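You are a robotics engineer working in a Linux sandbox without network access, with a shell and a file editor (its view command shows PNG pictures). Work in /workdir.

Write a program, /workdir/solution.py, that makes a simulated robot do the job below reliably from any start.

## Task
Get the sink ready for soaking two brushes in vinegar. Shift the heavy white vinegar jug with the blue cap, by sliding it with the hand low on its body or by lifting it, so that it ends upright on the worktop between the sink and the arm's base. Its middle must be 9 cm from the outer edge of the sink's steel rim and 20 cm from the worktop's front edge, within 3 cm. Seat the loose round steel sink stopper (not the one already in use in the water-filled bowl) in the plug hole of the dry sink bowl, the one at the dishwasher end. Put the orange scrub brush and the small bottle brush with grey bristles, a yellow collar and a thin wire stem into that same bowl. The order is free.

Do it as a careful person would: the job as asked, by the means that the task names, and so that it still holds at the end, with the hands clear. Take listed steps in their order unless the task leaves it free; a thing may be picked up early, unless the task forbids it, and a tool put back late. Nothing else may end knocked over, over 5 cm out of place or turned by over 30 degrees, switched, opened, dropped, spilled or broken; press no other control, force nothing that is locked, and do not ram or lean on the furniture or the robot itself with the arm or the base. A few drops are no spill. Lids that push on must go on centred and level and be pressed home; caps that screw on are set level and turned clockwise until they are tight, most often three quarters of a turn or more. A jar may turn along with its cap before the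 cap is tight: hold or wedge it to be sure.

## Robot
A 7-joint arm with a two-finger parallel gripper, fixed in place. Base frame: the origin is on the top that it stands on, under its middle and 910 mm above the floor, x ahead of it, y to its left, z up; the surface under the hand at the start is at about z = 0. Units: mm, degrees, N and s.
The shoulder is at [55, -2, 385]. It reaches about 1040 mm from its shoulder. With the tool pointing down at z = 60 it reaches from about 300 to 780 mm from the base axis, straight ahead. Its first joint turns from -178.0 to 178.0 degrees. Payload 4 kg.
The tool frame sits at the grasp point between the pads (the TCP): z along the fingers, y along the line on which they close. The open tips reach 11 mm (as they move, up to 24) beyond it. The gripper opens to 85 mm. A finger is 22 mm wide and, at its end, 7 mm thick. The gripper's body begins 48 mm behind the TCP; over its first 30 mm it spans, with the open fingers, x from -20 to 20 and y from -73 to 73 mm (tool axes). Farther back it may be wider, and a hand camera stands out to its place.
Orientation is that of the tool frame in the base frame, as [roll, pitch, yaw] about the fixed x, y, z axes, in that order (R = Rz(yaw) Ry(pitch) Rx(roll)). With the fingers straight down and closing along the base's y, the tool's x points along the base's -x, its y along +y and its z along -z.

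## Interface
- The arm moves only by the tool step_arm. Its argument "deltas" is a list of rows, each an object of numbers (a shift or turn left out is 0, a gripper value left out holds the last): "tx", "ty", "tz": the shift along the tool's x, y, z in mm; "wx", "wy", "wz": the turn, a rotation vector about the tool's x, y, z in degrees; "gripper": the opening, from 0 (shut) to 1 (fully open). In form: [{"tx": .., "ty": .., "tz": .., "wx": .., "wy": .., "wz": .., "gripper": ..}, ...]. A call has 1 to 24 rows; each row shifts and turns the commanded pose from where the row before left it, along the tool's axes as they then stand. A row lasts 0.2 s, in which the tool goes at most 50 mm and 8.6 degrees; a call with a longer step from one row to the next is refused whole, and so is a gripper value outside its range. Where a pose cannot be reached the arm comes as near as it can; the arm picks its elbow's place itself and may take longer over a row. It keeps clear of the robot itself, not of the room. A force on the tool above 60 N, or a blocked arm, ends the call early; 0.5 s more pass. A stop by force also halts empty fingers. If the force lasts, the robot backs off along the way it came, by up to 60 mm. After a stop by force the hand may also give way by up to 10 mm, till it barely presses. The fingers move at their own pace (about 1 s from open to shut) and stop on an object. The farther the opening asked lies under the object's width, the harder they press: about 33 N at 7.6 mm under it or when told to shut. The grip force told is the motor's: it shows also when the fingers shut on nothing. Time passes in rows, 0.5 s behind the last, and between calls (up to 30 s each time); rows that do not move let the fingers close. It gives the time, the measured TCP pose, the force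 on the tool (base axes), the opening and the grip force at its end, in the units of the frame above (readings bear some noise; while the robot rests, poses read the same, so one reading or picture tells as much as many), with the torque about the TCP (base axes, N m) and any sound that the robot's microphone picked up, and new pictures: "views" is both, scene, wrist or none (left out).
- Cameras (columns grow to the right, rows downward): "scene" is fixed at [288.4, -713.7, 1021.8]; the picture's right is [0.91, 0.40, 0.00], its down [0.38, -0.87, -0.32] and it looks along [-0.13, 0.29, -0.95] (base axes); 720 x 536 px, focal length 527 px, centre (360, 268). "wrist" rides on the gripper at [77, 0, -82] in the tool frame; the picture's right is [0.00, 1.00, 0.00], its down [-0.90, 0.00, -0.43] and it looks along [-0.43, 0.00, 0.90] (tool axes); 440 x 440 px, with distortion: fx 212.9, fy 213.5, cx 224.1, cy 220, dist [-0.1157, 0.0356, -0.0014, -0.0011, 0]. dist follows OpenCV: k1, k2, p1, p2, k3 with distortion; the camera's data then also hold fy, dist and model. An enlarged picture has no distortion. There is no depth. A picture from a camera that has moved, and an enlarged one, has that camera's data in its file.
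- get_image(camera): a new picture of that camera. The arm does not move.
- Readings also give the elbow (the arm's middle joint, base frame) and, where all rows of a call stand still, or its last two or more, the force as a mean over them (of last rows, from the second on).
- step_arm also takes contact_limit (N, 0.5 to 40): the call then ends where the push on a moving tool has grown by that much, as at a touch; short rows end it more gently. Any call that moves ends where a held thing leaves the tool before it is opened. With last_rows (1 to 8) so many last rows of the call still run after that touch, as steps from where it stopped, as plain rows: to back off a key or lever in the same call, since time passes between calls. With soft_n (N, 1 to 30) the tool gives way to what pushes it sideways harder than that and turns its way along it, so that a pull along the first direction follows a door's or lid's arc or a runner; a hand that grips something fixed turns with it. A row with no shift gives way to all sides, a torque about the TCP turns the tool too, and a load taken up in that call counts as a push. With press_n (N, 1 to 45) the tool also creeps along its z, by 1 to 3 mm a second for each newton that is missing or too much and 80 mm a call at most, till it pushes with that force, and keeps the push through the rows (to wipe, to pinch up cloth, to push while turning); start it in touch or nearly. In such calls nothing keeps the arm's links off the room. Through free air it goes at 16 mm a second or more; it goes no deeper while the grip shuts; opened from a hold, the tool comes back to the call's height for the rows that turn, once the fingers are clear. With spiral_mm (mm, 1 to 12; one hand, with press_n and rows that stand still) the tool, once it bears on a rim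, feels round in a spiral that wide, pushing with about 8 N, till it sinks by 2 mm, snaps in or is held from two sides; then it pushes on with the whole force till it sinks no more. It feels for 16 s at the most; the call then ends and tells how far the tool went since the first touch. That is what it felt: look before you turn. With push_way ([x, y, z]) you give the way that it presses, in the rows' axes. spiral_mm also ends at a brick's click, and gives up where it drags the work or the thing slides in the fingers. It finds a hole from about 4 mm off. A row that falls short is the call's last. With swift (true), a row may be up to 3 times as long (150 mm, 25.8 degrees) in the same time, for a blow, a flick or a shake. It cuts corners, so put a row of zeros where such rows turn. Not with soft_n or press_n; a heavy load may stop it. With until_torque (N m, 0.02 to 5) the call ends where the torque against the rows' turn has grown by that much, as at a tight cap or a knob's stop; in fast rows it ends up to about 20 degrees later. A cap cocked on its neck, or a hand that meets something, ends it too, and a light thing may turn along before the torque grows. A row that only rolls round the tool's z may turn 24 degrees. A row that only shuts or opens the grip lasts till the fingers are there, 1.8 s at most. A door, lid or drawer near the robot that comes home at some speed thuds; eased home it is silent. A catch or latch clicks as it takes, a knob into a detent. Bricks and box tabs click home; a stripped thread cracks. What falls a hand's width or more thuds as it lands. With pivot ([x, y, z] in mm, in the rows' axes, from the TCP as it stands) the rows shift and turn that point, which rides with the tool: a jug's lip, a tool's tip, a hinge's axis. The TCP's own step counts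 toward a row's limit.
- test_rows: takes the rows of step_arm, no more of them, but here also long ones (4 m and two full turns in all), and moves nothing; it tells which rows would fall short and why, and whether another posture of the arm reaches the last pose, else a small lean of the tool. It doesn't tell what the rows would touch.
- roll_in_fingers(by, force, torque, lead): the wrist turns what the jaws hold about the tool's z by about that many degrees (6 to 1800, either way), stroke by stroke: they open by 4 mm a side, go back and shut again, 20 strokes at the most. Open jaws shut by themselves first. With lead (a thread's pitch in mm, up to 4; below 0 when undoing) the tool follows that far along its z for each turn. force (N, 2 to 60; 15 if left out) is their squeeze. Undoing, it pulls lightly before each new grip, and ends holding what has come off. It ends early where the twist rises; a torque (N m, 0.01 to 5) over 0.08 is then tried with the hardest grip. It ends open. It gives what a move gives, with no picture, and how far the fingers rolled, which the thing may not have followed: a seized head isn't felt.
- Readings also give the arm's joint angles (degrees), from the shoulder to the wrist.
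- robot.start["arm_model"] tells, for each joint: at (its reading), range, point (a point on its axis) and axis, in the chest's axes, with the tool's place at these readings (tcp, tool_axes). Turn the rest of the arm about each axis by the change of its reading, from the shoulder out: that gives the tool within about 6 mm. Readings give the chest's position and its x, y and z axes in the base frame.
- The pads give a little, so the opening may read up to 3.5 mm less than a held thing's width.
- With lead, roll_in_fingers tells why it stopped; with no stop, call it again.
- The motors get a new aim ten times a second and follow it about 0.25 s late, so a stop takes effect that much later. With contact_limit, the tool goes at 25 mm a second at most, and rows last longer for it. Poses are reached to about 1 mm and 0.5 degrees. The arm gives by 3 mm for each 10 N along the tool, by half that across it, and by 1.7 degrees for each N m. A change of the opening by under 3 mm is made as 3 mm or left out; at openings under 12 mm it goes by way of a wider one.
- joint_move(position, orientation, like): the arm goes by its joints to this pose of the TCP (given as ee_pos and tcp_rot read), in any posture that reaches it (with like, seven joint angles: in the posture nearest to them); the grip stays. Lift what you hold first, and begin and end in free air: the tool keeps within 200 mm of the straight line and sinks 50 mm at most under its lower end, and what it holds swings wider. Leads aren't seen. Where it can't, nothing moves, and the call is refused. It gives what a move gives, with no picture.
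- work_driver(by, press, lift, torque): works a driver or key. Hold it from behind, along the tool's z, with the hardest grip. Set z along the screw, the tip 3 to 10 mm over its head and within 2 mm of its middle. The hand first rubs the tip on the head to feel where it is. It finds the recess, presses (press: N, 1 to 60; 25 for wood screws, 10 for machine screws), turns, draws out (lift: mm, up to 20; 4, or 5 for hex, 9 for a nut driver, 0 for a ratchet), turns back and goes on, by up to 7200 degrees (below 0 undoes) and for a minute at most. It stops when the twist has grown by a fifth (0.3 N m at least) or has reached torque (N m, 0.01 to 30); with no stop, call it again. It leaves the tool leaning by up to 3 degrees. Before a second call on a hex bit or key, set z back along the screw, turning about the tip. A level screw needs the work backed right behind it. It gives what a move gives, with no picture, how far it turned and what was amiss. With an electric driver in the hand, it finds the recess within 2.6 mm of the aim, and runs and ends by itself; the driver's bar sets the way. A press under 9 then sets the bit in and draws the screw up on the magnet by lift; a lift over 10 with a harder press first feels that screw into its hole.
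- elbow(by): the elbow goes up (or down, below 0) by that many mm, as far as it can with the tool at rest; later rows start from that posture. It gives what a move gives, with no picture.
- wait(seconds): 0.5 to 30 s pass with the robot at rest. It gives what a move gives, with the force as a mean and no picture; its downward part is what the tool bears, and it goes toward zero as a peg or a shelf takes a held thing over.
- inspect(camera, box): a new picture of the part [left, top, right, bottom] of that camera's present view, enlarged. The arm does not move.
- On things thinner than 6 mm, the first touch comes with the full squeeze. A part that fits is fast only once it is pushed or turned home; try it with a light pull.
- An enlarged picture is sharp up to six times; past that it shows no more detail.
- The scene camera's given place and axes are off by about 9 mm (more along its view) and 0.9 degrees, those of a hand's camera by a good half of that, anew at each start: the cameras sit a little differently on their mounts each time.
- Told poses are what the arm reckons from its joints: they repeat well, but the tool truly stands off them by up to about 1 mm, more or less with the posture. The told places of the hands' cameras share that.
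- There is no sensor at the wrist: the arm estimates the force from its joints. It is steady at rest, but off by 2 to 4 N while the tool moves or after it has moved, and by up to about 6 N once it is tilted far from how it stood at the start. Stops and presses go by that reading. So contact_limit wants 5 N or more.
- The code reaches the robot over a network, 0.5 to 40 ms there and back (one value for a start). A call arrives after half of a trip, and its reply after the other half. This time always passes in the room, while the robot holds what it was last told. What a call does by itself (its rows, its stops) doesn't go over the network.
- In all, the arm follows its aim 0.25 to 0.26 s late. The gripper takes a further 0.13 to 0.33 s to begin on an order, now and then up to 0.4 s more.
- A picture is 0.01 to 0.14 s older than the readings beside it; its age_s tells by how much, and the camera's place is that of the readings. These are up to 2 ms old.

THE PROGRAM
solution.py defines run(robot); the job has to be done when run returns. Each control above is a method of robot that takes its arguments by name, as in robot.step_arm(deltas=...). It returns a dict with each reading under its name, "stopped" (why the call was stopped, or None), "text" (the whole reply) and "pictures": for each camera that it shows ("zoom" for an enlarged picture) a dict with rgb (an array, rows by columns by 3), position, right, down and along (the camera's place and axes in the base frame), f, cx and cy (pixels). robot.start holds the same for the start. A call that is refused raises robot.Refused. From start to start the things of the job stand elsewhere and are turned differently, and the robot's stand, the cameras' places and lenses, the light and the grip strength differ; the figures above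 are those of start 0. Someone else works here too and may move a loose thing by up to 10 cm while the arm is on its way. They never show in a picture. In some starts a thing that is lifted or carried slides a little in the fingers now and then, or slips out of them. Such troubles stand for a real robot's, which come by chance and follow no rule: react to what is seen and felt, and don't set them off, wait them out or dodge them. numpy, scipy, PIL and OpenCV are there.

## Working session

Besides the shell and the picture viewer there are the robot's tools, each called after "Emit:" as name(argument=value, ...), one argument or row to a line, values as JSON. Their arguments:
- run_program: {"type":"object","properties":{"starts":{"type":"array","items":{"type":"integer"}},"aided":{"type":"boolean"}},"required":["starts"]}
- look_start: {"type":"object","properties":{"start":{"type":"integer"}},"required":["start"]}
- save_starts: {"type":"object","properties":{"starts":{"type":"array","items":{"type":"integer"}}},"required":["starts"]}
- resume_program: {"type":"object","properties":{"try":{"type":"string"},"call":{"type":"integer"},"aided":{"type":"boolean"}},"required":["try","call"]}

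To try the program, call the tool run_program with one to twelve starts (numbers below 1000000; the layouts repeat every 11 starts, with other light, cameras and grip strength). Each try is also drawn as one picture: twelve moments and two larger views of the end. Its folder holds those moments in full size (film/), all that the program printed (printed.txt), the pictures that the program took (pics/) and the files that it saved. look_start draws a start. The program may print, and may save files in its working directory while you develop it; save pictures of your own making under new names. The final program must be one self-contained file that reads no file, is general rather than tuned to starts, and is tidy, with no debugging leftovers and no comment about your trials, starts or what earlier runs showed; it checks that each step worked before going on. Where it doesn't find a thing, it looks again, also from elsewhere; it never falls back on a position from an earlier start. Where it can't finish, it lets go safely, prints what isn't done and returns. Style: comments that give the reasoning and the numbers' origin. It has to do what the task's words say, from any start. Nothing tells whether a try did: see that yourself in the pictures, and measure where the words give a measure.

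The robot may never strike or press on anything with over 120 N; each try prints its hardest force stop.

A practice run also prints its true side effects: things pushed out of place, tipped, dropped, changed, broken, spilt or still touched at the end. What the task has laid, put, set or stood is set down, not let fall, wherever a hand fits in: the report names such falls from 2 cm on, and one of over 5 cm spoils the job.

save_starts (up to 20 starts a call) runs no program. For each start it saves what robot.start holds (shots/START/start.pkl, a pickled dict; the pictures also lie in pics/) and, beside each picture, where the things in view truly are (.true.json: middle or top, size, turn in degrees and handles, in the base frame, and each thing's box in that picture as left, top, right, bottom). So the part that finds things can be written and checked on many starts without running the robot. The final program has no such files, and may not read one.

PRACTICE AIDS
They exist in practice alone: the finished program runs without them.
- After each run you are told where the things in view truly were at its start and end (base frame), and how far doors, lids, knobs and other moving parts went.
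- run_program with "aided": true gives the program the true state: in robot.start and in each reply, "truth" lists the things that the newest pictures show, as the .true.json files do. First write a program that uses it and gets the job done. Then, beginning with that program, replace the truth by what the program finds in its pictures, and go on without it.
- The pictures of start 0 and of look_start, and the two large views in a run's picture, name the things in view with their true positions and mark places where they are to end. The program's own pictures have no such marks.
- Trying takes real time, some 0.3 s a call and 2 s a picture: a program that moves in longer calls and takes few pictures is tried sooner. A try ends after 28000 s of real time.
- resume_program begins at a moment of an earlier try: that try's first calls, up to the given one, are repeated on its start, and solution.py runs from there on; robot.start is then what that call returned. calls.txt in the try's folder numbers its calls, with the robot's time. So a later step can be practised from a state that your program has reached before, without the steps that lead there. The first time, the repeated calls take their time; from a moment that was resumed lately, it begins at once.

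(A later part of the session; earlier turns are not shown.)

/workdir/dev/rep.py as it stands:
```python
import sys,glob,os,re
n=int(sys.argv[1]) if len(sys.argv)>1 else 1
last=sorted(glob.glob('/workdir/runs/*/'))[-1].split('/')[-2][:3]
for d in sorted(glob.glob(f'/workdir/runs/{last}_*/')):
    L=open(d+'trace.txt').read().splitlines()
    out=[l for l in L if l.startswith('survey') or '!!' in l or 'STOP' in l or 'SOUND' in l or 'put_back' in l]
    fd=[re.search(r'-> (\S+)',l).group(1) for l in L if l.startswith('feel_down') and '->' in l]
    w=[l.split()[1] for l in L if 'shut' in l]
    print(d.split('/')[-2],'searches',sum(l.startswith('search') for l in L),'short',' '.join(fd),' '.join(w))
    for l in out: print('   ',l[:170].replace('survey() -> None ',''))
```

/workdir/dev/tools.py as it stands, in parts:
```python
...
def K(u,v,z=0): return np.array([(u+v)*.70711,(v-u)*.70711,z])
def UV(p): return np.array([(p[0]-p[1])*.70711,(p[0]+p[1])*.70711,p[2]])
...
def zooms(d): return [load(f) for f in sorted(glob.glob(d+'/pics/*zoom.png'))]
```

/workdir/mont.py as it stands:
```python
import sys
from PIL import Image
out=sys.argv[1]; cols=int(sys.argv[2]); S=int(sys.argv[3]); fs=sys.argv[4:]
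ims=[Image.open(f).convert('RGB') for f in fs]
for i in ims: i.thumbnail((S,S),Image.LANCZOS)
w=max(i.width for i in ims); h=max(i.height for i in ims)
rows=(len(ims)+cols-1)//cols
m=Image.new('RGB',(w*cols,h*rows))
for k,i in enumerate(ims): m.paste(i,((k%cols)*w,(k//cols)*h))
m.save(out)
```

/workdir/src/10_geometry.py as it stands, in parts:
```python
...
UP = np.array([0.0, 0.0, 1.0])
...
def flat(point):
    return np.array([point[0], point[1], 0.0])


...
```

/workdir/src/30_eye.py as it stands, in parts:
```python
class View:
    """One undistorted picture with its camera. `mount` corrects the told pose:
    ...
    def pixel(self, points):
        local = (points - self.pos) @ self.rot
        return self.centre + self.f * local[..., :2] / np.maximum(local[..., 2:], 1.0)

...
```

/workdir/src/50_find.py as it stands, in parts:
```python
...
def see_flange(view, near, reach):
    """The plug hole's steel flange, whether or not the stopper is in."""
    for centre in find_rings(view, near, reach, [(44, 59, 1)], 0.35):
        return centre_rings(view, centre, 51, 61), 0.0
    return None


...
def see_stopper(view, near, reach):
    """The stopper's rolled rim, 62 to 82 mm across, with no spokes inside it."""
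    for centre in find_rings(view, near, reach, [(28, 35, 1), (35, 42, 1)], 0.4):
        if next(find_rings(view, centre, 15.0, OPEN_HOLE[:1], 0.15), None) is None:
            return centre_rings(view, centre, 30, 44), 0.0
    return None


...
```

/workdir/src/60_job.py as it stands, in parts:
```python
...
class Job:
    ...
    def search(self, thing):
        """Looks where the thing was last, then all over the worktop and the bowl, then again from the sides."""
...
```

Emit:
run_program(
  starts=[23,27,28,29,30,31,32,33,34,35,36,37],
)

```text
start 23: the program ran to its end; ended at 260 s after 129 calls; force stops 0; side effects: none; picture: runs/024_start23/film.png
truly, at the start (base frame, mm): cleaning vinegar jug middle [168.0, -270.0, 157.0], turned 136.0 degrees; sink-side worktop top [293.0, -364.0, 0.0], turned 135.0 degrees; sink stopper middle [179.0, -548.0, 14.0], turned -39.0 degrees; right plug hole top [416.0, -650.0, -176.0], turned 135.0 degrees; bottle brush middle [45.0, -542.0, 15.0], turned 126.0 degrees; right sink bowl top [411.0, -672.0, -159.0], turned 135.0 degrees; scrub brush middle [25.0, -584.0, 27.0], turned 135.0 degrees; spray bottle trigger middle [-278.0, -236.0, 225.0], turned to -0.0 degrees (shut 0.0, open 20.0); spray bottle middle [-304.0, -262.0, 135.0], turned -135.0 degrees; rinse aid cap middle [-36.0, -573.0, 121.0], turned 135.0 degrees; vinegar jug cap middle [180.0, -288.0, 309.0], turned 136.0 degrees; rinse aid bottle middle [-36.0, -573.0, 72.0], turned 135.0 degrees; used tumbler middle [-212.0, -71.0, 46.0], turned 135.0 degrees; crumpled plastic wrap middle [101.0, -476.0, 19.0]; dish brush middle [11.0, -680.0, 123.0], turned -45.0 degrees; golf ball middle [8.0, -617.0, 39.0], turned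 135.0 degrees
truly, at the end (base frame, mm): cleaning vinegar jug middle [287.0, -357.0, 157.0], turned 137.0 degrees; sink stopper middle [415.0, -650.0, -162.0], turned -39.0 degrees; right plug hole top [416.0, -650.0, -176.0], turned 135.0 degrees; bottle brush middle [452.0, -586.0, -146.0], turned 127.0 degrees; right sink bowl top [411.0, -672.0, -159.0], turned 135.0 degrees; scrub brush middle [486.0, -567.0, -150.0], turned -46.0 degrees; vinegar jug cap middle [300.0, -375.0, 309.0], turned 137.0 degrees; big plastic cup middle [280.0, -175.0, 142.0], turned 180.0 degrees; big plastic cup middle [280.0, -175.0, 122.0], turned 112.0 degrees; big plastic cup middle [280.0, -175.0, 103.0], turned 135.0 degrees
truly, parts that move: spray bottle trigger turns from 0 (shut) to 20 (open) degrees: -0 at the start, -0 to -0 on the way, -0 at the end; pull-down spray head slides from 0 (shut) to 60 (open) mm: -0 at the start, -0 to -0 on the way, -0 at the end; soap dispenser pump slides from 0 (shut) to 14 (open) mm: -0 at the start, -0 to -0 on the way, -0 at the end; tap heat collar turns from 0 (shut) to 60 (open) degrees: 0 at the start, 0 to 0 on the way, 0 at the end; tap lever turns from 0 (shut) to 40 (open) degrees: 0 at the start, 0 to 0 on the way, 0 at the end
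All is in place.

start 27: the program ran to its end; ended at 256 s after 128 calls; force stops 0; side effects: none; picture: runs/024_start27/film.png
truly, at the start (base frame, mm): cleaning vinegar jug middle [146.0, -312.0, 157.0], turned 24.0 degrees; sink-side worktop top [293.0, -364.0, 0.0], turned 135.0 degrees; sink stopper middle [174.0, -543.0, 14.0], turned -38.0 degrees; right plug hole top [416.0, -650.0, -176.0], turned 135.0 degrees; bottle brush middle [45.0, -542.0, 15.0], turned 126.0 degrees; right sink bowl top [411.0, -672.0, -159.0], turned 135.0 degrees; scrub brush middle [25.0, -584.0, 27.0], turned 135.0 degrees; vinegar jug cap middle [125.0, -317.0, 309.0], turned 24.0 degrees; rinse aid cap middle [-36.0, -573.0, 121.0], turned 135.0 degrees; dish brush middle [11.0, -680.0, 123.0], turned -45.0 degrees; rinse aid bottle middle [-36.0, -573.0, 72.0], turned 135.0 degrees; crumpled plastic wrap middle [101.0, -476.0, 19.0]; golf ball middle [8.0, -617.0, 39.0], turned 135.0 degrees; straw brush middle [33.0, -721.0, 89.0], turned -47.0 degrees; sink caddy middle [-5.0, -610.0, 48.0], turned 135.0 degrees; spout brush middle [69.0, -731.0, 106.0], turned -47.0 degrees
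truly, at the end (base frame, mm): cleaning vinegar jug middle [291.0, -367.0, 157.0], turned 24.0 degrees; sink stopper middle [417.0, -649.0, -162.0], turned -54.0 degrees; right plug hole top [416.0, -650.0, -176.0], turned 135.0 degrees; bottle brush middle [432.0, -639.0, -149.0], turned 142.0 degrees; right sink bowl top [411.0, -672.0, -159.0], turned 135.0 degrees; scrub brush middle [489.0, -567.0, -150.0], turned -47.0 degrees; vinegar jug cap middle [270.0, -372.0, 309.0], turned 24.0 degrees; big plastic cup middle [280.0, -175.0, 142.0], turned 180.0 degrees; big plastic cup middle [280.0, -175.0, 122.0], turned 112.0 degrees; big plastic cup middle [280.0, -175.0, 103.0], turned 135.0 degrees
truly, parts that move: pull-down spray head slides from 0 (shut) to 60 (open) mm: -0 at the start, -0 to -0 on the way, -0 at the end; soap dispenser pump slides from 0 (shut) to 14 (open) mm: -0 at the start, -0 to -0 on the way, -0 at the end; tap heat collar turns from 0 (shut) to 60 (open) degrees: 0 at the start, 0 to 0 on the way, 0 at the end; tap lever turns from 0 (shut) to 40 (open) degrees: 0 at the start, 0 to 0 on the way, 0 at the end; tap spout turns from 0 (shut) to -75 (open) degrees: 0 at the start, 0 to 0 on the way, 0 at the end; spray bottle trigger turns from 0 (shut) to 20 (open) degrees: -0 at the start, -0 to -0 on the way, -0 at the end
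All is in place.

start 28: the program ran to its end; ended at 254 s after 124 calls; force stops 0; side effects: none; picture: runs/024_start28/film.png
truly, at the start (base frame, mm): cleaning vinegar jug middle [148.0, -310.0, 157.0], turned -44.0 degrees; sink-side worktop top [293.0, -364.0, 0.0], turned 135.0 degrees; sink stopper middle [187.0, -531.0, 14.0], turned 81.0 degrees; right plug hole top [416.0, -650.0, -176.0], turned 135.0 degrees; bottle brush middle [45.0, -542.0, 15.0], turned 126.0 degrees; right sink bowl top [411.0, -672.0, -159.0], turned 135.0 degrees; scrub brush middle [25.0, -584.0, 27.0], turned 135.0 degrees; vinegar jug cap middle [135.0, -292.0, 309.0], turned -44.0 degrees; crumpled plastic wrap middle [101.0, -476.0, 19.0]; rinse aid cap middle [-36.0, -573.0, 121.0], turned 135.0 degrees; dish brush middle [11.0, -680.0, 123.0], turned -45.0 degrees; rinse aid bottle middle [-36.0, -573.0, 72.0], turned 135.0 degrees; big plastic cup middle [280.0, -175.0, 142.0], turned 180.0 degrees; big plastic cup middle [280.0, -175.0, 122.0], turned 112.0 degrees; golf ball middle [8.0, -617.0, 39.0], turned 135.0 degrees; big plastic cup middle [280.0, -175.0, 103.0], turned 135.0 degrees
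truly, at the end (base frame, mm): cleaning vinegar jug middle [287.0, -378.0, 157.0], turned -45.0 degrees; sink stopper middle [417.0, -649.0, -162.0], turned 81.0 degrees; right plug hole top [416.0, -650.0, -176.0], turned 135.0 degrees; bottle brush middle [431.0, -639.0, -149.0], turned 143.0 degrees; right sink bowl top [411.0, -672.0, -159.0], turned 135.0 degrees; scrub brush middle [486.0, -565.0, -150.0], turned -46.0 degrees; vinegar jug cap middle [275.0, -360.0, 309.0], turned -45.0 degrees; big plastic cup middle [280.0, -175.0, 142.0], turned 180.0 degrees; big plastic cup middle [280.0, -175.0, 122.0], turned 112.0 degrees; big plastic cup middle [280.0, -175.0, 103.0], turned 135.0 degrees
truly, parts that move: pull-down spray head slides from 0 (shut) to 60 (open) mm: -0 at the start, -0 to -0 on the way, -0 at the end; soap dispenser pump slides from 0 (shut) to 14 (open) mm: -0 at the start, -0 to -0 on the way, -0 at the end; tap heat collar turns from 0 (shut) to 60 (open) degrees: 0 at the start, 0 to 0 on the way, 0 at the end; tap lever turns from 0 (shut) to 40 (open) degrees: 0 at the start, 0 to 0 on the way, 0 at the end; tap spout turns from 0 (shut) to -75 (open) degrees: 0 at the start, 0 to 0 on the way, 0 at the end; spray bottle trigger turns from 0 (shut) to 20 (open) degrees: -0 at the start, -0 to -0 on the way, -0 at the end
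All is in place.

start 29: the program ran to its end; ended at 302 s after 150 calls; force stops 0; side effects: none; picture: runs/024_start29/film.png
truly, at the start (base frame, mm): cleaning vinegar jug middle [131.0, -311.0, 157.0], turned 138.0 degrees; sink-side worktop top [293.0, -364.0, 0.0], turned 135.0 degrees; sink stopper middle [139.0, -603.0, 14.0], turned 135.0 degrees; right plug hole top [416.0, -650.0, -176.0], turned 135.0 degrees; bottle brush middle [45.0, -542.0, 15.0], turned 126.0 degrees; right sink bowl top [411.0, -672.0, -159.0], turned 135.0 degrees; scrub brush middle [25.0, -584.0, 27.0], turned 135.0 degrees; vinegar jug cap middle [144.0, -328.0, 309.0], turned 138.0 degrees; big plastic cup middle [280.0, -175.0, 142.0], turned 180.0 degrees; big plastic cup middle [280.0, -175.0, 122.0], turned 112.0 degrees; big plastic cup middle [280.0, -175.0, 103.0], turned 135.0 degrees; pull-down spray head middle [401.0, -726.0, 198.0], slid to -0.0 (shut 0.0, open 60.0); crumpled plastic wrap middle [101.0, -476.0, 19.0]
truly, at the end (base frame, mm): cleaning vinegar jug middle [278.0, -362.0, 157.0], turned 139.0 degrees; sink stopper middle [416.0, -650.0, -162.0], turned 158.0 degrees; right plug hole top [416.0, -650.0, -176.0], turned 135.0 degrees; bottle brush middle [428.0, -641.0, -149.0], turned 142.0 degrees; right sink bowl top [411.0, -672.0, -159.0], turned 135.0 degrees; scrub brush middle [486.0, -566.0, -150.0], turned -46.0 degrees; vinegar jug cap middle [291.0, -379.0, 309.0], turned 139.0 degrees; big plastic cup middle [280.0, -175.0, 142.0], turned 180.0 degrees; big plastic cup middle [280.0, -175.0, 122.0], turned 112.0 degrees; big plastic cup middle [280.0, -175.0, 103.0], turned 135.0 degrees
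truly, parts that move: pull-down spray head slides from 0 (shut) to 60 (open) mm: -0 at the start, -0 to -0 on the way, -0 at the end; soap dispenser pump slides from 0 (shut) to 14 (open) mm: -0 at the start, -0 to -0 on the way, -0 at the end; tap heat collar turns from 0 (shut) to 60 (open) degrees: 0 at the start, 0 to 0 on the way, 0 at the end; tap lever turns from 0 (shut) to 40 (open) degrees: 0 at the start, 0 to 0 on the way, 0 at the end; tap spout turns from 0 (shut) to -75 (open) degrees: 0 at the start, 0 to 0 on the way, 0 at the end
The scrub brush: stopped in row 6: the held thing left the tool; the commanded pose is now the measured one.
All is in place.

start 30: the program ran to its end; ended at 270 s after 133 calls; force stops 0; side effects: none; picture: runs/024_start30/film.png
truly, at the start (base frame, mm): cleaning vinegar jug middle [154.0, -299.0, 157.0], turned 133.0 degrees; sink-side worktop top [293.0, -364.0, 0.0], turned 135.0 degrees; sink stopper middle [139.0, -603.0, 14.0], turned 135.0 degrees; right plug hole top [416.0, -650.0, -176.0], turned 135.0 degrees; bottle brush middle [45.0, -542.0, 15.0], turned 126.0 degrees; right sink bowl top [411.0, -672.0, -159.0], turned 135.0 degrees; scrub brush middle [25.0, -584.0, 27.0], turned 135.0 degrees; vinegar jug cap middle [165.0, -318.0, 309.0], turned 133.0 degrees; pull-down spray head middle [401.0, -726.0, 198.0], slid to -0.0 (shut 0.0, open 60.0); big plastic cup middle [280.0, -175.0, 142.0], turned 180.0 degrees; big plastic cup middle [280.0, -175.0, 122.0], turned 112.0 degrees; crumpled plastic wrap middle [101.0, -476.0, 19.0]; big plastic cup middle [280.0, -175.0, 103.0], turned 135.0 degrees; dish brush middle [11.0, -680.0, 123.0], turned -45.0 degrees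; spout brush middle [69.0, -731.0, 106.0], turned -47.0 degrees; rinse aid cap middle [-36.0, -573.0, 121.0], turned 135.0 degrees
truly, at the end (base frame, mm): cleaning vinegar jug middle [278.0, -361.0, 157.0], turned 133.0 degrees; sink stopper middle [417.0, -650.0, -162.0], turned 155.0 degrees; right plug hole top [416.0, -650.0, -176.0], turned 135.0 degrees; bottle brush middle [454.0, -591.0, -146.0], turned 120.0 degrees; right sink bowl top [411.0, -672.0, -159.0], turned 135.0 degrees; scrub brush middle [532.0, -615.0, -149.0], turned -47.0 degrees; vinegar jug cap middle [290.0, -379.0, 309.0], turned 133.0 degrees; big plastic cup middle [280.0, -175.0, 142.0], turned 180.0 degrees; big plastic cup middle [280.0, -175.0, 122.0], turned 112.0 degrees; big plastic cup middle [280.0, -175.0, 103.0], turned 135.0 degrees
truly, parts that move: pull-down spray head slides from 0 (shut) to 60 (open) mm: -0 at the start, -0 to -0 on the way, -0 at the end; soap dispenser pump slides from 0 (shut) to 14 (open) mm: -0 at the start, -0 to -0 on the way, -0 at the end; tap heat collar turns from 0 (shut) to 60 (open) degrees: 0 at the start, 0 to 0 on the way, 0 at the end; tap lever turns from 0 (shut) to 40 (open) degrees: 0 at the start, 0 to 0 on the way, 0 at the end
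All is in place.

start 31: the program ran to its end; ended at 311 s after 162 calls; force stops 0; side effects: none; picture: runs/024_start31/film.png
truly, at the start (base frame, mm): cleaning vinegar jug middle [150.0, -321.0, 157.0], turned -129.0 degrees; sink-side worktop top [293.0, -364.0, 0.0], turned 135.0 degrees; sink stopper middle [194.0, -534.0, 14.0], turned 28.0 degrees; right plug hole top [416.0, -650.0, -176.0], turned 135.0 degrees; bottle brush middle [45.0, -542.0, 15.0], turned 126.0 degrees; right sink bowl top [411.0, -672.0, -159.0], turned 135.0 degrees; scrub brush middle [25.0, -584.0, 27.0], turned 135.0 degrees; rinse aid cap middle [-36.0, -573.0, 121.0], turned 135.0 degrees; spray bottle trigger middle [-278.0, -236.0, 225.0], turned to -0.0 degrees (shut 0.0, open 20.0); rinse aid bottle middle [-36.0, -573.0, 72.0], turned 135.0 degrees; vinegar jug cap middle [166.0, -307.0, 309.0], turned -129.0 degrees; dish brush middle [11.0, -680.0, 123.0], turned -45.0 degrees; spray bottle middle [-304.0, -262.0, 135.0], turned -135.0 degrees; golf ball middle [8.0, -617.0, 39.0], turned 135.0 degrees; sink caddy middle [-5.0, -610.0, 48.0], turned 135.0 degrees; crumpled plastic wrap middle [101.0, -476.0, 19.0]
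truly, at the end (base frame, mm): cleaning vinegar jug middle [274.0, -372.0, 157.0], turned -129.0 degrees; sink stopper middle [417.0, -649.0, -162.0], turned 14.0 degrees; right plug hole top [416.0, -650.0, -176.0], turned 135.0 degrees; bottle brush middle [455.0, -586.0, -146.0], turned 131.0 degrees; right sink bowl top [411.0, -672.0, -159.0], turned 135.0 degrees; scrub brush middle [483.0, -565.0, -150.0], turned -47.0 degrees; vinegar jug cap middle [291.0, -358.0, 309.0], turned -129.0 degrees; big plastic cup middle [280.0, -175.0, 142.0], turned 180.0 degrees; big plastic cup middle [280.0, -175.0, 122.0], turned 112.0 degrees; big plastic cup middle [280.0, -175.0, 103.0], turned 135.0 degrees
truly, parts that move: spray bottle trigger turns from 0 (shut) to 20 (open) degrees: -0 at the start, -0 to -0 on the way, -0 at the end; pull-down spray head slides from 0 (shut) to 60 (open) mm: -0 at the start, -0 to -0 on the way, -0 at the end; soap dispenser pump slides from 0 (shut) to 14 (open) mm: -0 at the start, -0 to -0 on the way, -0 at the end; tap heat collar turns from 0 (shut) to 60 (open) degrees: 0 at the start, 0 to 0 on the way, 0 at the end; tap lever turns from 0 (shut) to 40 (open) degrees: 0 at the start, 0 to 0 on the way, 0 at the end; right sink cupboard door turns from 0 (shut) to 100 (open) degrees: 0 at the start, 0 to 0 on the way, 0 at the end
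The scrub brush: stopped in row 8: the held thing left the tool; the commanded pose is now the measured one.
The bottle brush: the fingers met something on the way down.
All is in place.

start 32: the program ran to its end; ended at 250 s after 137 calls; force stops 0; side effects: stopper right tipped; stopper right was dropped, not set down; picture: runs/024_start32/film.png
truly, at the start (base frame, mm): cleaning vinegar jug middle [151.0, -314.0, 157.0], turned -146.0 degrees; sink-side worktop top [293.0, -364.0, 0.0], turned 135.0 degrees; sink stopper middle [139.0, -603.0, 14.0], turned 135.0 degrees; right plug hole top [416.0, -650.0, -176.0], turned 135.0 degrees; bottle brush middle [45.0, -542.0, 15.0], turned 126.0 degrees; right sink bowl top [411.0, -672.0, -159.0], turned 135.0 degrees; scrub brush middle [25.0, -584.0, 27.0], turned 135.0 degrees; vinegar jug cap middle [171.0, -305.0, 309.0], turned -146.0 degrees; big plastic cup middle [280.0, -175.0, 142.0], turned 180.0 degrees; big plastic cup middle [280.0, -175.0, 122.0], turned 112.0 degrees; big plastic cup middle [280.0, -175.0, 103.0], turned 135.0 degrees; pull-down spray head middle [401.0, -726.0, 198.0], slid to -0.0 (shut 0.0, open 60.0)
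truly, at the end (base frame, mm): cleaning vinegar jug middle [271.0, -373.0, 157.0], turned -146.0 degrees; sink stopper middle [401.0, -753.0, -146.0], turned -131.0 degrees; right plug hole top [416.0, -650.0, -176.0], turned 135.0 degrees; bottle brush middle [453.0, -599.0, -146.0], turned 136.0 degrees; right sink bowl top [411.0, -672.0, -159.0], turned 135.0 degrees; scrub brush middle [484.0, -565.0, -150.0], turned -46.0 degrees; vinegar jug cap middle [291.0, -365.0, 309.0], turned -146.0 degrees; big plastic cup middle [280.0, -175.0, 142.0], turned 180.0 degrees; big plastic cup middle [280.0, -175.0, 122.0], turned 112.0 degrees; big plastic cup middle [280.0, -175.0, 103.0], turned 135.0 degrees
truly, parts that move: pull-down spray head slides from 0 (shut) to 60 (open) mm: -0 at the start, -0 to -0 on the way, -0 at the end; soap dispenser pump slides from 0 (shut) to 14 (open) mm: -0 at the start, -0 to -0 on the way, -0 at the end; tap heat collar turns from 0 (shut) to 60 (open) degrees: 0 at the start, 0 to 0 on the way, 0 at the end; tap lever turns from 0 (shut) to 40 (open) degrees: 0 at the start, 0 to 0 on the way, 0 at the end; tap spout turns from 0 (shut) to -75 (open) degrees: 0 at the start, 0 to 0 on the way, 0 at the end
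The sink stopper: the held thing left the tool; the commanded pose is now the measured one.
The sink stopper: no grip suits both where it lies and where it is to go.
The sink stopper: no grip suits both where it lies and where it is to go.
The sink stopper: no grip suits both where it lies and where it is to go.
The sink stopper: no grip suits both where it lies and where it is to go.
The sink stopper: no grip suits both where it lies and where it is to go.
Not in place: sink stopper.

start 33: the program ran to its end; ended at 272 s after 130 calls; force stops 0; side effects: none; picture: runs/024_start33/film.png
truly, at the start (base frame, mm): cleaning vinegar jug middle [137.0, -312.0, 157.0], turned -123.0 degrees; sink-side worktop top [293.0, -364.0, 0.0], turned 135.0 degrees; sink stopper middle [139.0, -603.0, 14.0], turned 135.0 degrees; right plug hole top [416.0, -650.0, -176.0], turned 135.0 degrees; bottle brush middle [45.0, -542.0, 15.0], turned 126.0 degrees; right sink bowl top [411.0, -672.0, -159.0], turned 135.0 degrees; scrub brush middle [25.0, -584.0, 27.0], turned 135.0 degrees; vinegar jug cap middle [152.0, -296.0, 309.0], turned -123.0 degrees; rinse aid cap middle [-36.0, -573.0, 121.0], turned 135.0 degrees; crumpled plastic wrap middle [101.0, -476.0, 19.0]; dish brush middle [11.0, -680.0, 123.0], turned -45.0 degrees; rinse aid bottle middle [-36.0, -573.0, 72.0], turned 135.0 degrees; golf ball middle [8.0, -617.0, 39.0], turned 135.0 degrees; sink caddy middle [-5.0, -610.0, 48.0], turned 135.0 degrees; straw brush middle [33.0, -721.0, 89.0], turned -47.0 degrees; caddy drip tray middle [-4.0, -608.0, 2.0], turned 135.0 degrees
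truly, at the end (base frame, mm): cleaning vinegar jug middle [276.0, -375.0, 157.0], turned -123.0 degrees; sink stopper middle [415.0, -650.0, -162.0], turned 155.0 degrees; right plug hole top [416.0, -650.0, -176.0], turned 135.0 degrees; bottle brush middle [419.0, -562.0, -146.0], turned 46.0 degrees; right sink bowl top [411.0, -672.0, -159.0], turned 135.0 degrees; scrub brush middle [531.0, -616.0, -149.0], turned -46.0 degrees; vinegar jug cap middle [291.0, -359.0, 309.0], turned -123.0 degrees; big plastic cup middle [280.0, -175.0, 142.0], turned 180.0 degrees; big plastic cup middle [280.0, -175.0, 122.0], turned 112.0 degrees; big plastic cup middle [280.0, -175.0, 103.0], turned 135.0 degrees
truly, parts that move: pull-down spray head slides from 0 (shut) to 60 (open) mm: -0 at the start, -0 to -0 on the way, -0 at the end; soap dispenser pump slides from 0 (shut) to 14 (open) mm: -0 at the start, -0 to -0 on the way, -0 at the end; tap heat collar turns from 0 (shut) to 60 (open) degrees: 0 at the start, 0 to 0 on the way, 0 at the end; tap spout turns from 0 (shut) to -75 (open) degrees: 0 at the start, 0 to 0 on the way, 0 at the end; spray bottle trigger turns from 0 (shut) to 20 (open) degrees: -0 at the start, -0 to -0 on the way, -0 at the end
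All is in place.

start 34: the program ran to its end; ended at 289 s after 143 calls; force stops 0; side effects: none; picture: runs/024_start34/film.png
truly, at the start (base frame, mm): cleaning vinegar jug middle [168.0, -270.0, 157.0], turned 136.0 degrees; sink-side worktop top [293.0, -364.0, 0.0], turned 135.0 degrees; sink stopper middle [179.0, -548.0, 14.0], turned -39.0 degrees; right plug hole top [416.0, -650.0, -176.0], turned 135.0 degrees; bottle brush middle [45.0, -542.0, 15.0], turned 126.0 degrees; right sink bowl top [411.0, -672.0, -159.0], turned 135.0 degrees; scrub brush middle [25.0, -584.0, 27.0], turned 135.0 degrees; vinegar jug cap middle [180.0, -288.0, 309.0], turned 136.0 degrees; rinse aid cap middle [-36.0, -573.0, 121.0], turned 135.0 degrees; dish brush middle [11.0, -680.0, 123.0], turned -45.0 degrees; crumpled plastic wrap middle [101.0, -476.0, 19.0]; rinse aid bottle middle [-36.0, -573.0, 72.0], turned 135.0 degrees; golf ball middle [8.0, -617.0, 39.0], turned 135.0 degrees; straw brush middle [33.0, -721.0, 89.0], turned -47.0 degrees; spout brush middle [69.0, -731.0, 106.0], turned -47.0 degrees; sink caddy middle [-5.0, -610.0, 48.0], turned 135.0 degrees
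truly, at the end (base frame, mm): cleaning vinegar jug middle [284.0, -363.0, 157.0], turned 138.0 degrees; sink stopper middle [418.0, -650.0, -162.0], turned -6.0 degrees; right plug hole top [416.0, -650.0, -176.0], turned 135.0 degrees; bottle brush middle [458.0, -597.0, -146.0], turned 134.0 degrees; right sink bowl top [411.0, -672.0, -159.0], turned 135.0 degrees; scrub brush middle [486.0, -565.0, -150.0], turned -47.0 degrees; vinegar jug cap middle [297.0, -381.0, 309.0], turned 138.0 degrees; big plastic cup middle [280.0, -175.0, 142.0], turned 180.0 degrees; big plastic cup middle [280.0, -175.0, 122.0], turned 112.0 degrees; big plastic cup middle [280.0, -175.0, 103.0], turned 135.0 degrees
truly, parts that move: pull-down spray head slides from 0 (shut) to 60 (open) mm: -0 at the start, -0 to -0 on the way, -0 at the end; soap dispenser pump slides from 0 (shut) to 14 (open) mm: -0 at the start, -0 to -0 on the way, -0 at the end; tap heat collar turns from 0 (shut) to 60 (open) degrees: 0 at the start, 0 to 0 on the way, 0 at the end; tap lever turns from 0 (shut) to 40 (open) degrees: 0 at the start, 0 to 0 on the way, 0 at the end; tap spout turns from 0 (shut) to -75 (open) degrees: 0 at the start, 0 to 0 on the way, 0 at the end
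The sink stopper: the fingers did not shut on it.
All is in place.

start 35: the program ran to its end; ended at 252 s after 124 calls; force stops 0; side effects: none; picture: runs/024_start35/film.png
truly, at the start (base frame, mm): cleaning vinegar jug middle [168.0, -270.0, 157.0], turned 136.0 degrees; sink-side worktop top [293.0, -364.0, 0.0], turned 135.0 degrees; sink stopper middle [201.0, -530.0, 14.0], turned -153.0 degrees; right plug hole top [416.0, -650.0, -176.0], turned 135.0 degrees; bottle brush middle [45.0, -542.0, 15.0], turned 126.0 degrees; right sink bowl top [411.0, -672.0, -159.0], turned 135.0 degrees; scrub brush middle [25.0, -584.0, 27.0], turned 135.0 degrees; vinegar jug cap middle [180.0, -288.0, 309.0], turned 136.0 degrees; big plastic cup middle [280.0, -175.0, 142.0], turned 180.0 degrees; big plastic cup middle [280.0, -175.0, 122.0], turned 112.0 degrees; big plastic cup middle [280.0, -175.0, 103.0], turned 135.0 degrees
truly, at the end (base frame, mm): cleaning vinegar jug middle [285.0, -353.0, 157.0], turned 136.0 degrees; sink stopper middle [415.0, -648.0, -162.0], turned -157.0 degrees; right plug hole top [416.0, -650.0, -176.0], turned 135.0 degrees; bottle brush middle [460.0, -599.0, -146.0], turned 137.0 degrees; right sink bowl top [411.0, -672.0, -159.0], turned 135.0 degrees; scrub brush middle [484.0, -566.0, -150.0], turned -46.0 degrees; vinegar jug cap middle [298.0, -371.0, 309.0], turned 136.0 degrees; big plastic cup middle [280.0, -175.0, 142.0], turned 180.0 degrees; big plastic cup middle [280.0, -175.0, 122.0], turned 112.0 degrees; big plastic cup middle [280.0, -175.0, 103.0], turned 135.0 degrees
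truly, parts that move: pull-down spray head slides from 0 (shut) to 60 (open) mm: -0 at the start, -0 to -0 on the way, -0 at the end; soap dispenser pump slides from 0 (shut) to 14 (open) mm: -0 at the start, -0 to -0 on the way, -0 at the end
All is in place.

start 36: the program ran to its end; ended at 260 s after 131 calls; force stops 0; side effects: none; picture: runs/024_start36/film.png
truly, at the start (base frame, mm): cleaning vinegar jug middle [169.0, -321.0, 157.0], turned 31.0 degrees; sink-side worktop top [293.0, -364.0, 0.0], turned 135.0 degrees; sink stopper middle [139.0, -603.0, 14.0], turned 135.0 degrees; right plug hole top [416.0, -650.0, -176.0], turned 135.0 degrees; bottle brush middle [45.0, -542.0, 15.0], turned 126.0 degrees; right sink bowl top [411.0, -672.0, -159.0], turned 135.0 degrees; scrub brush middle [25.0, -584.0, 27.0], turned 135.0 degrees; rinse aid cap middle [-36.0, -573.0, 121.0], turned 135.0 degrees; vinegar jug cap middle [149.0, -328.0, 309.0], turned 31.0 degrees; rinse aid bottle middle [-36.0, -573.0, 72.0], turned 135.0 degrees; spray bottle middle [-304.0, -262.0, 135.0], turned -135.0 degrees; dish brush middle [11.0, -680.0, 123.0], turned -45.0 degrees; golf ball middle [8.0, -617.0, 39.0], turned 135.0 degrees; crumpled plastic wrap middle [101.0, -476.0, 19.0]; sink caddy middle [-5.0, -610.0, 48.0], turned 135.0 degrees; caddy drip tray middle [-4.0, -608.0, 2.0], turned 135.0 degrees
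truly, at the end (base frame, mm): cleaning vinegar jug middle [289.0, -369.0, 157.0], turned 30.0 degrees; sink stopper middle [417.0, -646.0, -159.0], turned 159.0 degrees; right plug hole top [416.0, -650.0, -176.0], turned 135.0 degrees; bottle brush middle [471.0, -633.0, -146.0], turned 122.0 degrees; right sink bowl top [411.0, -672.0, -159.0], turned 135.0 degrees; scrub brush middle [488.0, -565.0, -150.0], turned -47.0 degrees; vinegar jug cap middle [268.0, -376.0, 309.0], turned 30.0 degrees; big plastic cup middle [280.0, -175.0, 142.0], turned 180.0 degrees; big plastic cup middle [280.0, -175.0, 122.0], turned 112.0 degrees; big plastic cup middle [280.0, -175.0, 103.0], turned 135.0 degrees
truly, parts that move: pull-down spray head slides from 0 (shut) to 60 (open) mm: -0 at the start, -0 to -0 on the way, -0 at the end; soap dispenser pump slides from 0 (shut) to 14 (open) mm: -0 at the start, -0 to -0 on the way, -0 at the end; tap heat collar turns from 0 (shut) to 60 (open) degrees: 0 at the start, 0 to 0 on the way, 0 at the end; tap lever turns from 0 (shut) to 40 (open) degrees: 0 at the start, 0 to 0 on the way, 0 at the end; tap spout turns from 0 (shut) to -75 (open) degrees: 0 at the start, 0 to 0 on the way, 0 at the end
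All is in place.

start 37: the program ran to its end; ended at 271 s after 130 calls; force stops 0; side effects: none; picture: runs/024_start37/film.png
truly, at the start (base frame, mm): cleaning vinegar jug middle [135.0, -292.0, 157.0], turned 130.0 degrees; sink-side worktop top [293.0, -364.0, 0.0], turned 135.0 degrees; sink stopper middle [194.0, -522.0, 14.0], turned 37.0 degrees; right plug hole top [416.0, -650.0, -176.0], turned 135.0 degrees; bottle brush middle [45.0, -542.0, 15.0], turned 126.0 degrees; right sink bowl top [411.0, -672.0, -159.0], turned 135.0 degrees; scrub brush middle [25.0, -584.0, 27.0], turned 135.0 degrees; rinse aid cap middle [-36.0, -573.0, 121.0], turned 135.0 degrees; rinse aid bottle middle [-36.0, -573.0, 72.0], turned 135.0 degrees; vinegar jug cap middle [145.0, -311.0, 309.0], turned 130.0 degrees; spray bottle trigger middle [-278.0, -236.0, 225.0], turned to -0.0 degrees (shut 0.0, open 20.0); dish brush middle [11.0, -680.0, 123.0], turned -45.0 degrees; golf ball middle [8.0, -617.0, 39.0], turned 135.0 degrees; sink caddy middle [-5.0, -610.0, 48.0], turned 135.0 degrees; crumpled plastic wrap middle [101.0, -476.0, 19.0]; caddy drip tray middle [-4.0, -608.0, 2.0], turned 135.0 degrees
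truly, at the end (base frame, mm): cleaning vinegar jug middle [280.0, -359.0, 157.0], turned 130.0 degrees; sink stopper middle [417.0, -651.0, -162.0], turned 4.0 degrees; right plug hole top [416.0, -650.0, -176.0], turned 135.0 degrees; bottle brush middle [452.0, -592.0, -146.0], turned 119.0 degrees; right sink bowl top [411.0, -672.0, -159.0], turned 135.0 degrees; scrub brush middle [534.0, -617.0, -149.0], turned -48.0 degrees; vinegar jug cap middle [291.0, -378.0, 309.0], turned 130.0 degrees; big plastic cup middle [280.0, -175.0, 142.0], turned 180.0 degrees; big plastic cup middle [280.0, -175.0, 122.0], turned 112.0 degrees; big plastic cup middle [280.0, -175.0, 103.0], turned 135.0 degrees
truly, parts that move: spray bottle trigger turns from 0 (shut) to 20 (open) degrees: -0 at the start, -0 to -0 on the way, -0 at the end; pull-down spray head slides from 0 (shut) to 60 (open) mm: -0 at the start, -0 to -0 on the way, -0 at the end; soap dispenser pump slides from 0 (shut) to 14 (open) mm: -0 at the start, -0 to -0 on the way, -0 at the end; tap spout turns from 0 (shut) to -75 (open) degrees: 0 at the start, 0 to 0 on the way, 0 at the end
All is in place.
```

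```bash
cd /workdir; python3 dev/rep.py | grep -v "^    goal"
```

```text
024_start23 searches 8 short 0.2 0.4 2.9 1.6 0.5 -2.4 -0.1 0.6 w16.8 w22.7 w6.7 w45.1
024_start27 searches 8 short 0.1 0.2 2.8 1.9 0.9 -2.5 1.3 0.3 w16.4 w22.8 w6.8 w45.6
024_start28 searches 8 short -1.6 -1.2 2.4 0.3 -1.0 -4.1 0.0 -0.2 w16.5 w22.8 w6.9 w45.9
024_start29 searches 9 short -0.6 0.3 -0.3 -5.1 -2.7 -0.6 -2.9 0.0 -0.2 w16.3 w22.8 w25.2 w22.4 w6.8 w45.6
      STOP t137.1 [ 494.6 -386.6  107.2] w0.0 q[ -82.   63.    3.   59.    9.   63. -146.] stopped in row 6: the held thing left the tool; the commande
024_start30 searches 8 short -0.4 -0.3 -4.3 2.1 -0.3 -1.9 -0.8 0.1 w16.4 w24.4 w22.8 w6.8 w45.2
024_start31 searches 10 short 0.0 0.6 -0.0 -6.6 -2.4 11.5 0.8 -2.5 0.7 0.2 w16.4 w22.9 w22.3 w6.8 w46.1
      STOP t133.9 [ 497.9 -384.   129.7] w0.0 q[ -81.   61.    5.   58.    7.   65. -145.] stopped in row 8: the held thing left the tool; the commande
024_start32 searches 14 short -0.7 3.2 1.2 0.7 -3.6 -0.5 -0.2 w16.3 w22.7 w6.7 w46.1
      STOP t92.0 [ 634.7 -164.3   51.4] w0.0 q[-66.  58.   0.  88. -12.  16.  20.] the held thing left the tool; the commanded pose is now the 
    plan(sink stopper) !! no grip suits both where it lies and where it is to go 
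    plan(sink stopper) !! no grip suits both where it lies and where it is to go 
    plan(sink stopper) !! no grip suits both where it lies and where it is to go 
    plan(sink stopper) !! no grip suits both where it lies and where it is to go 
    plan(sink stopper) !! no grip suits both where it lies and where it is to go 
024_start33 searches 8 short -0.0 0.4 -6.6 1.8 0.2 -1.5 0.2 0.2 w16.4 w25.6 w25.2 w23.2 w6.8 w46.0
024_start34 searches 9 short 5.9 -0.3 -0.1 1.9 1.8 0.9 -2.3 0.8 1.3 w0.0 w16.7 w22.8 w6.8 w45.2
024_start35 searches 8 short 0.5 0.9 4.5 2.6 0.5 -2.2 0.0 0.4 w16.5 w23.1 w6.8 w45.1
024_start36 searches 8 short -0.8 7.1 9.4 0.9 -0.2 -2.2 -0.3 -0.1 w16.4 w22.8 w6.8 w45.6
024_start37 searches 8 short -0.1 -0.4 -6.0 -0.1 -0.0 -2.3 -0.1 0.1 w16.8 w23.1 w6.6 w45.5
```

```bash
cd /workdir; sed -n 3,10p runs/024_start36/trace.txt | cut -c1-170; sed -n 9,32p runs/024_start31/trace.txt | cut -c1-150; sed -n 4,12p runs/024_start34/trace.txt | cut -c1-150;  ls runs/024_start36/pics | grep png | tr '\n' ' '; echo; ls runs/024_start32/pics | grep png | tr '\n' ' '
```

```text
search(vinegar jug) -> ([ 333.6 -132.8  317. ], 24.0)  cpu0
survey() -> None goal [459.8 -63.1   0. ] hole [ 751.6 -162.1 -159. ] mount [ 0.8  0.4 -1.4 -8.1  0.9 14.3] cpu12
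search(sink stopper) -> ([ 522.1 -324.3   14. ], 0.0)  cpu0
plan(sink stopper) -> (hand(-77,18,-0), [ 743.6 -160.4 -136.8], hand(-57,18,-0))  cpu0
take_aim(sink stopper) -> ([ 524.8 -325.    14. ], 0.0)  cpu1
feel_down([ 517.9 -320.7   39.2]) -> -0.8 F[ 1.6 -0.3  0.8] w28.4 el[ 314. -188.  610.] cpu0
  shut w16.4 at [ 518.7 -321.3   39.3]
feel_down([ 743.6 -160.4 -136.8]) -> 7.1 F[ 0.8 -0.5  0.8] w16.0 el[444. -83. 394.] cpu0
feel_down([ 745.6 -162.3 -136.8]) -> 0.6 F[-1.2 -0.8  1.3] w16.0 el[444. -84. 385.] cpu0
search(scrub brush) -> ([ 477.2 -398.    10. ], 134.2)  cpu0
plan(scrub brush) -> (hand(134,10,6), [ 759.8  -54.1 -130.2], hand(-45,10,-0))  cpu0
take_aim(scrub brush) -> ([ 479.3 -394.8   28.9], 134.7)  cpu0
feel_down([ 482.6 -392.9   47.5]) -> -0.0 F[-2.3  1.3  1.9] w36.0 el[ 348. -200.  543.] cpu0
  shut w22.9 at [ 482.9 -392.8   48.1]
  STOP t133.9 [ 497.9 -384.   129.7] w0.0 q[ -81.   61.    5.   58.    7.   65. -145.] stopped in row 8: the held thing left the tool; the commande
search(scrub brush) -> ([ 491.2 -387.4   10. ], 136.4)  cpu0
plan(scrub brush) -> (hand(136,10,6), [ 689.8  -54.4 -130.2], hand(-45,10,-0))  cpu0
take_aim(scrub brush) -> ([ 494.7 -386.7   30.5], 137.3)  cpu0
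feel_down([ 497.9 -384.6   49.2]) -> -6.6 F[ 0.2 -1.2 -1. ] w36.0 el[ 355. -195.  537.] cpu0
  shut w22.3 at [ 496.7 -385.    42.6]
feel_down([ 689.8  -54.4 -130.2]) -> -2.4 F[-0.6 -0.4  0.8] w22.3 el[455. -31. 427.] cpu0
search(scrub brush) -> ([ 696.9  -55.4 -149. ], -47.4)  cpu0
search(bottle brush) -> ([ 402.8 -360.1   12. ], -54.4)  cpu0
plan(bottle brush) -> (hand(-54,14,-6), [ 739.4  -94.2 -131.6], hand(-45,14,-0))  cpu1
take_aim(bottle brush) -> ([ 403.8 -360.1   12. ], -55.7)  cpu0
feel_down([ 410.1 -359.6   27.4]) -> 11.5 F[-1.6  0.6  4.1] w17.3 el[ 251. -231.  628.] cpu0
search(bottle brush) -> ([ 398.4 -353.5   12. ], -55.7)  cpu0
plan(bottle brush) -> (hand(-56,14,-6), [ 739.4  -94.2 -131.6], hand(-45,14,-0))  cpu1
take_aim(bottle brush) -> ([ 396.7 -353.1   12. ], -56.5)  cpu0
feel_down([ 403.1 -352.7   27.4]) -> 0.8 F[-1.3  0.8 -0.4] w17.3 el[ 250. -237.  621.] cpu0
  shut w6.8 at [ 402.  -351.6   27.7]
feel_down([ 739.4  -94.2 -131.6]) -> -2.5 F[ 0.1 -0.6  2.5] w6.8 el[453. -51. 392.] cpu0
survey() -> None goal [460.6 -58.7   0. ] hole [ 752.4 -163.2 -159. ] mount [ 0.6  0.4 -0.4  0.2  2.6  7.2] cpu13
search(sink stopper) -> ([ 512.6 -258.8   14. ], 0.0)  cpu0
plan(sink stopper) -> (hand(-57,18,-0), [ 744.4 -161.4 -136.8], hand(-57,18,-0))  cpu0
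take_aim(sink stopper) -> ([ 512.1 -259.1   14. ], 0.0)  cpu3
feel_down([ 504.1 -257.5   39.2]) -> 5.9 F[0.4 1.4 2.6] w27.5 el[ 295. -189.  629.] cpu0
  shut w0.0 at [ 502.2 -258.    45.4]
search(sink stopper) -> ([ 504. -288.   14.], 0.0)  cpu0
plan(sink stopper) -> (hand(-90,18,-0), [ 744.4 -161.4 -136.8], hand(-57,18,-0))  cpu0
take_aim(sink stopper) -> ([ 504.6 -287.9   14. ], 0.0)  cpu1
000_scene.png 000_wrist.png 007_zoom.png 008_zoom.png 009_zoom.png 013_zoom.png 017_zoom.png 019_zoom.png 023_zoom.png 026_zoom.png 029_zoom.png 034_zoom.png 038_zoom.png 040_zoom.png 044_zoom.png 048_zoom.png 050_zoom.png 070_zoom.png 074_zoom.png 076_zoom.png 081_zoom.png 084_zoom.png 102_zoom.png 105_zoom.png 107_zoom.png 117_zoom.png 120_zoom.png 139_zoom.png 143_zoom.png 147_zoom.png 161_zoom.png 
000_scene.png 000_wrist.png 009_zoom.png 010_zoom.png 011_zoom.png 013_zoom.png 016_zoom.png 018_zoom.png 022_zoom.png 025_zoom.png 028_zoom.png 033_zoom.png 037_zoom.png 039_zoom.png 043_zoom.png 047_zoom.png 049_zoom.png 065_zoom.png 067_zoom.png 069_zoom.png 072_zoom.png 074_zoom.png 076_zoom.png 078_zoom.png 081_zoom.png 083_zoom.png 085_zoom.png 088_zoom.png 093_zoom.png 096_zoom.png 114_zoom.png 117_zoom.png 119_zoom.png 124_zoom.png 126_zoom.png 144_zoom.png 148_zoom.png 152_zoom.png 166_zoom.png 
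```

```bash
cd /workdir; python3 mont.py pics/m.png 3 480 runs/024_start36/pics/{040,050,070}_zoom.png runs/024_start32/pics/{065,067,069}_zoom.png
```

```text
(no output)
```

View /workdir/pics/m.png

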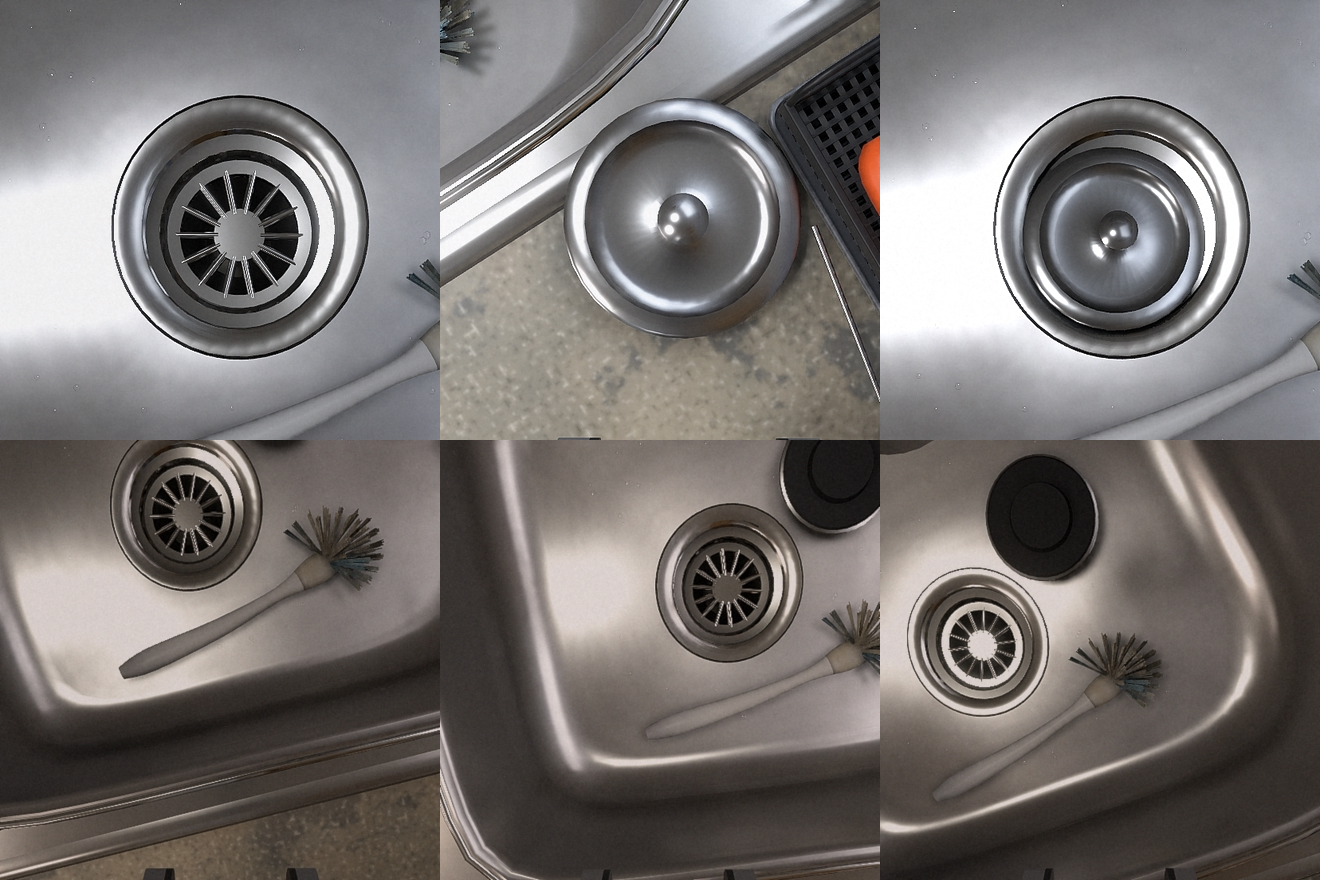

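```bash
cd /workdir; cat > dev/t24.py <<'EOF'
from tools import *
import re
H=K(753.8,-165.5,-159)
for d in sorted(glob.glob('/workdir/runs/0[12][89014]_*/')):
    try: tr=open(d+'trace.txt').read()
    except: continue
    m=re.search(r'hole \[(.*?)\] mount \[(.*?)\]',tr)
    if not m or 'None' in m.group(1): continue
    hole=K(*map(float,m.group(1).split())); mount=np.array(list(map(float,m.group(2).split())))
    out=[]
    for z in zooms(d):
        v=View(z,mount)
        dist=np.linalg.norm(v.pos-hole)
        if dist<400 and np.abs(v.pixel(hole)-220).max()<40 and abs(v.f*190/dist-440)<90:
            s=see_stopper(v,hole-3*UP,20.); f=see_flange(v,hole,20.)
            if s and f: out.append((round(float(np.linalg.norm(flat(s[0]-f[0]))),1),UV(s[0]-f[0])[:2].round(1).tolist(),round(float(np.linalg.norm(flat(f[0]-hole))),1)))
    print(d[-12:],out,UV(hole-H)[:2])
EOF
cd dev; python3 t24.py
```

```text
/014_start3/ [] [-1.5  2.9]
018_start10/ [(0.6, [0.5, 0.3], 0.5)] [-1.2  0.2]
018_start11/ [(0.3, [-0.2, -0.2], 0.1)] [-0.6 -0.9]
/018_start6/ [(0.5, [-0.3, 0.5], 0.2)] [-0.1  0.2]
/018_start7/ [(1.7, [1.5, -0.6], 0.9)] [ 0.9 -1.9]
/018_start8/ [(1.4, [1.3, 0.5], 0.4)] [-0.4  0.8]
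/018_start9/ [(0.5, [-0.4, 0.3], 0.5)] [-0.4 -0.1]
019_start12/ [(0.6, [0.1, 0.6], 0.6)] [0.2 0. ]
019_start13/ [(1.4, [-0.1, 1.3], 0.5)] [-0.8  1.4]
019_start14/ [(0.7, [0.4, 0.5], 0.4)] [-0.6  0.2]
019_start15/ [(1.1, [-0.9, -0.7], 0.9)] [-1.3 -1.2]
019_start16/ [(1.3, [-1.3, 0.0], 0.2)] [ 0.3 -0.9]
019_start17/ [(1.7, [-0.5, 1.6], 0.9)] [-2.7  2.3]
019_start18/ [(0.5, [0.5, 0.3], 0.5)] [-1.5  0.9]
019_start19/ [(1.3, [1.1, 0.7], 0.1)] [0.4 1. ]
021_start12/ [(0.8, [-0.4, 0.7], 0.3)] [-0.3  0.1]
021_start16/ [(0.5, [-0.5, -0.1], 0.7)] [ 0.1 -0.4]
021_start20/ [] [ 1.  -0.1]
021_start21/ [(1.7, [0.9, 1.5], 0.5)] [0.  1.6]
021_start22/ [(1.5, [0.7, 1.3], 0.4)] [-0.4  1.1]
021_start24/ [(1.3, [-0.8, -1.0], 0.5)] [ 1.8 -2.5]
021_start26/ [(0.7, [0.3, -0.6], 0.6)] [ 0.4 -1.2]
024_start23/ [(1.0, [-1.0, -0.2], 0.4)] [-0.7  0. ]
024_start27/ [(1.4, [-0.6, 1.2], 0.1)] [0.2 1.3]
024_start28/ [(1.2, [-0.6, 1.0], 0.4)] [0. 1.]
024_start29/ [(0.6, [-0.6, 0.1], 0.1)] [-0.4  0.2]
024_start30/ [(0.6, [0.3, 0.5], 0.4)] [-0.2  0.6]
024_start31/ [(1.6, [-0.8, 1.4], 0.2)] [-0.2  1.4]
024_start32/ [] [-2.5 -0.4]
024_start33/ [(1.1, [-1.0, -0.3], 0.6)] [ 0.9 -1.1]
024_start34/ [(1.3, [0.4, 1.3], 0.6)] [-1.4  2.3]
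024_start35/ [(2.1, [-2.1, 0.2], 1.1)] [3.5 1. ]
024_start36/ [(4.5, [-3.1, 3.3], 0.6)] [-2.2  3.4]
024_start37/ [(1.4, [0.8, 1.2], 0.5)] [ 0.7 -0.2]
```

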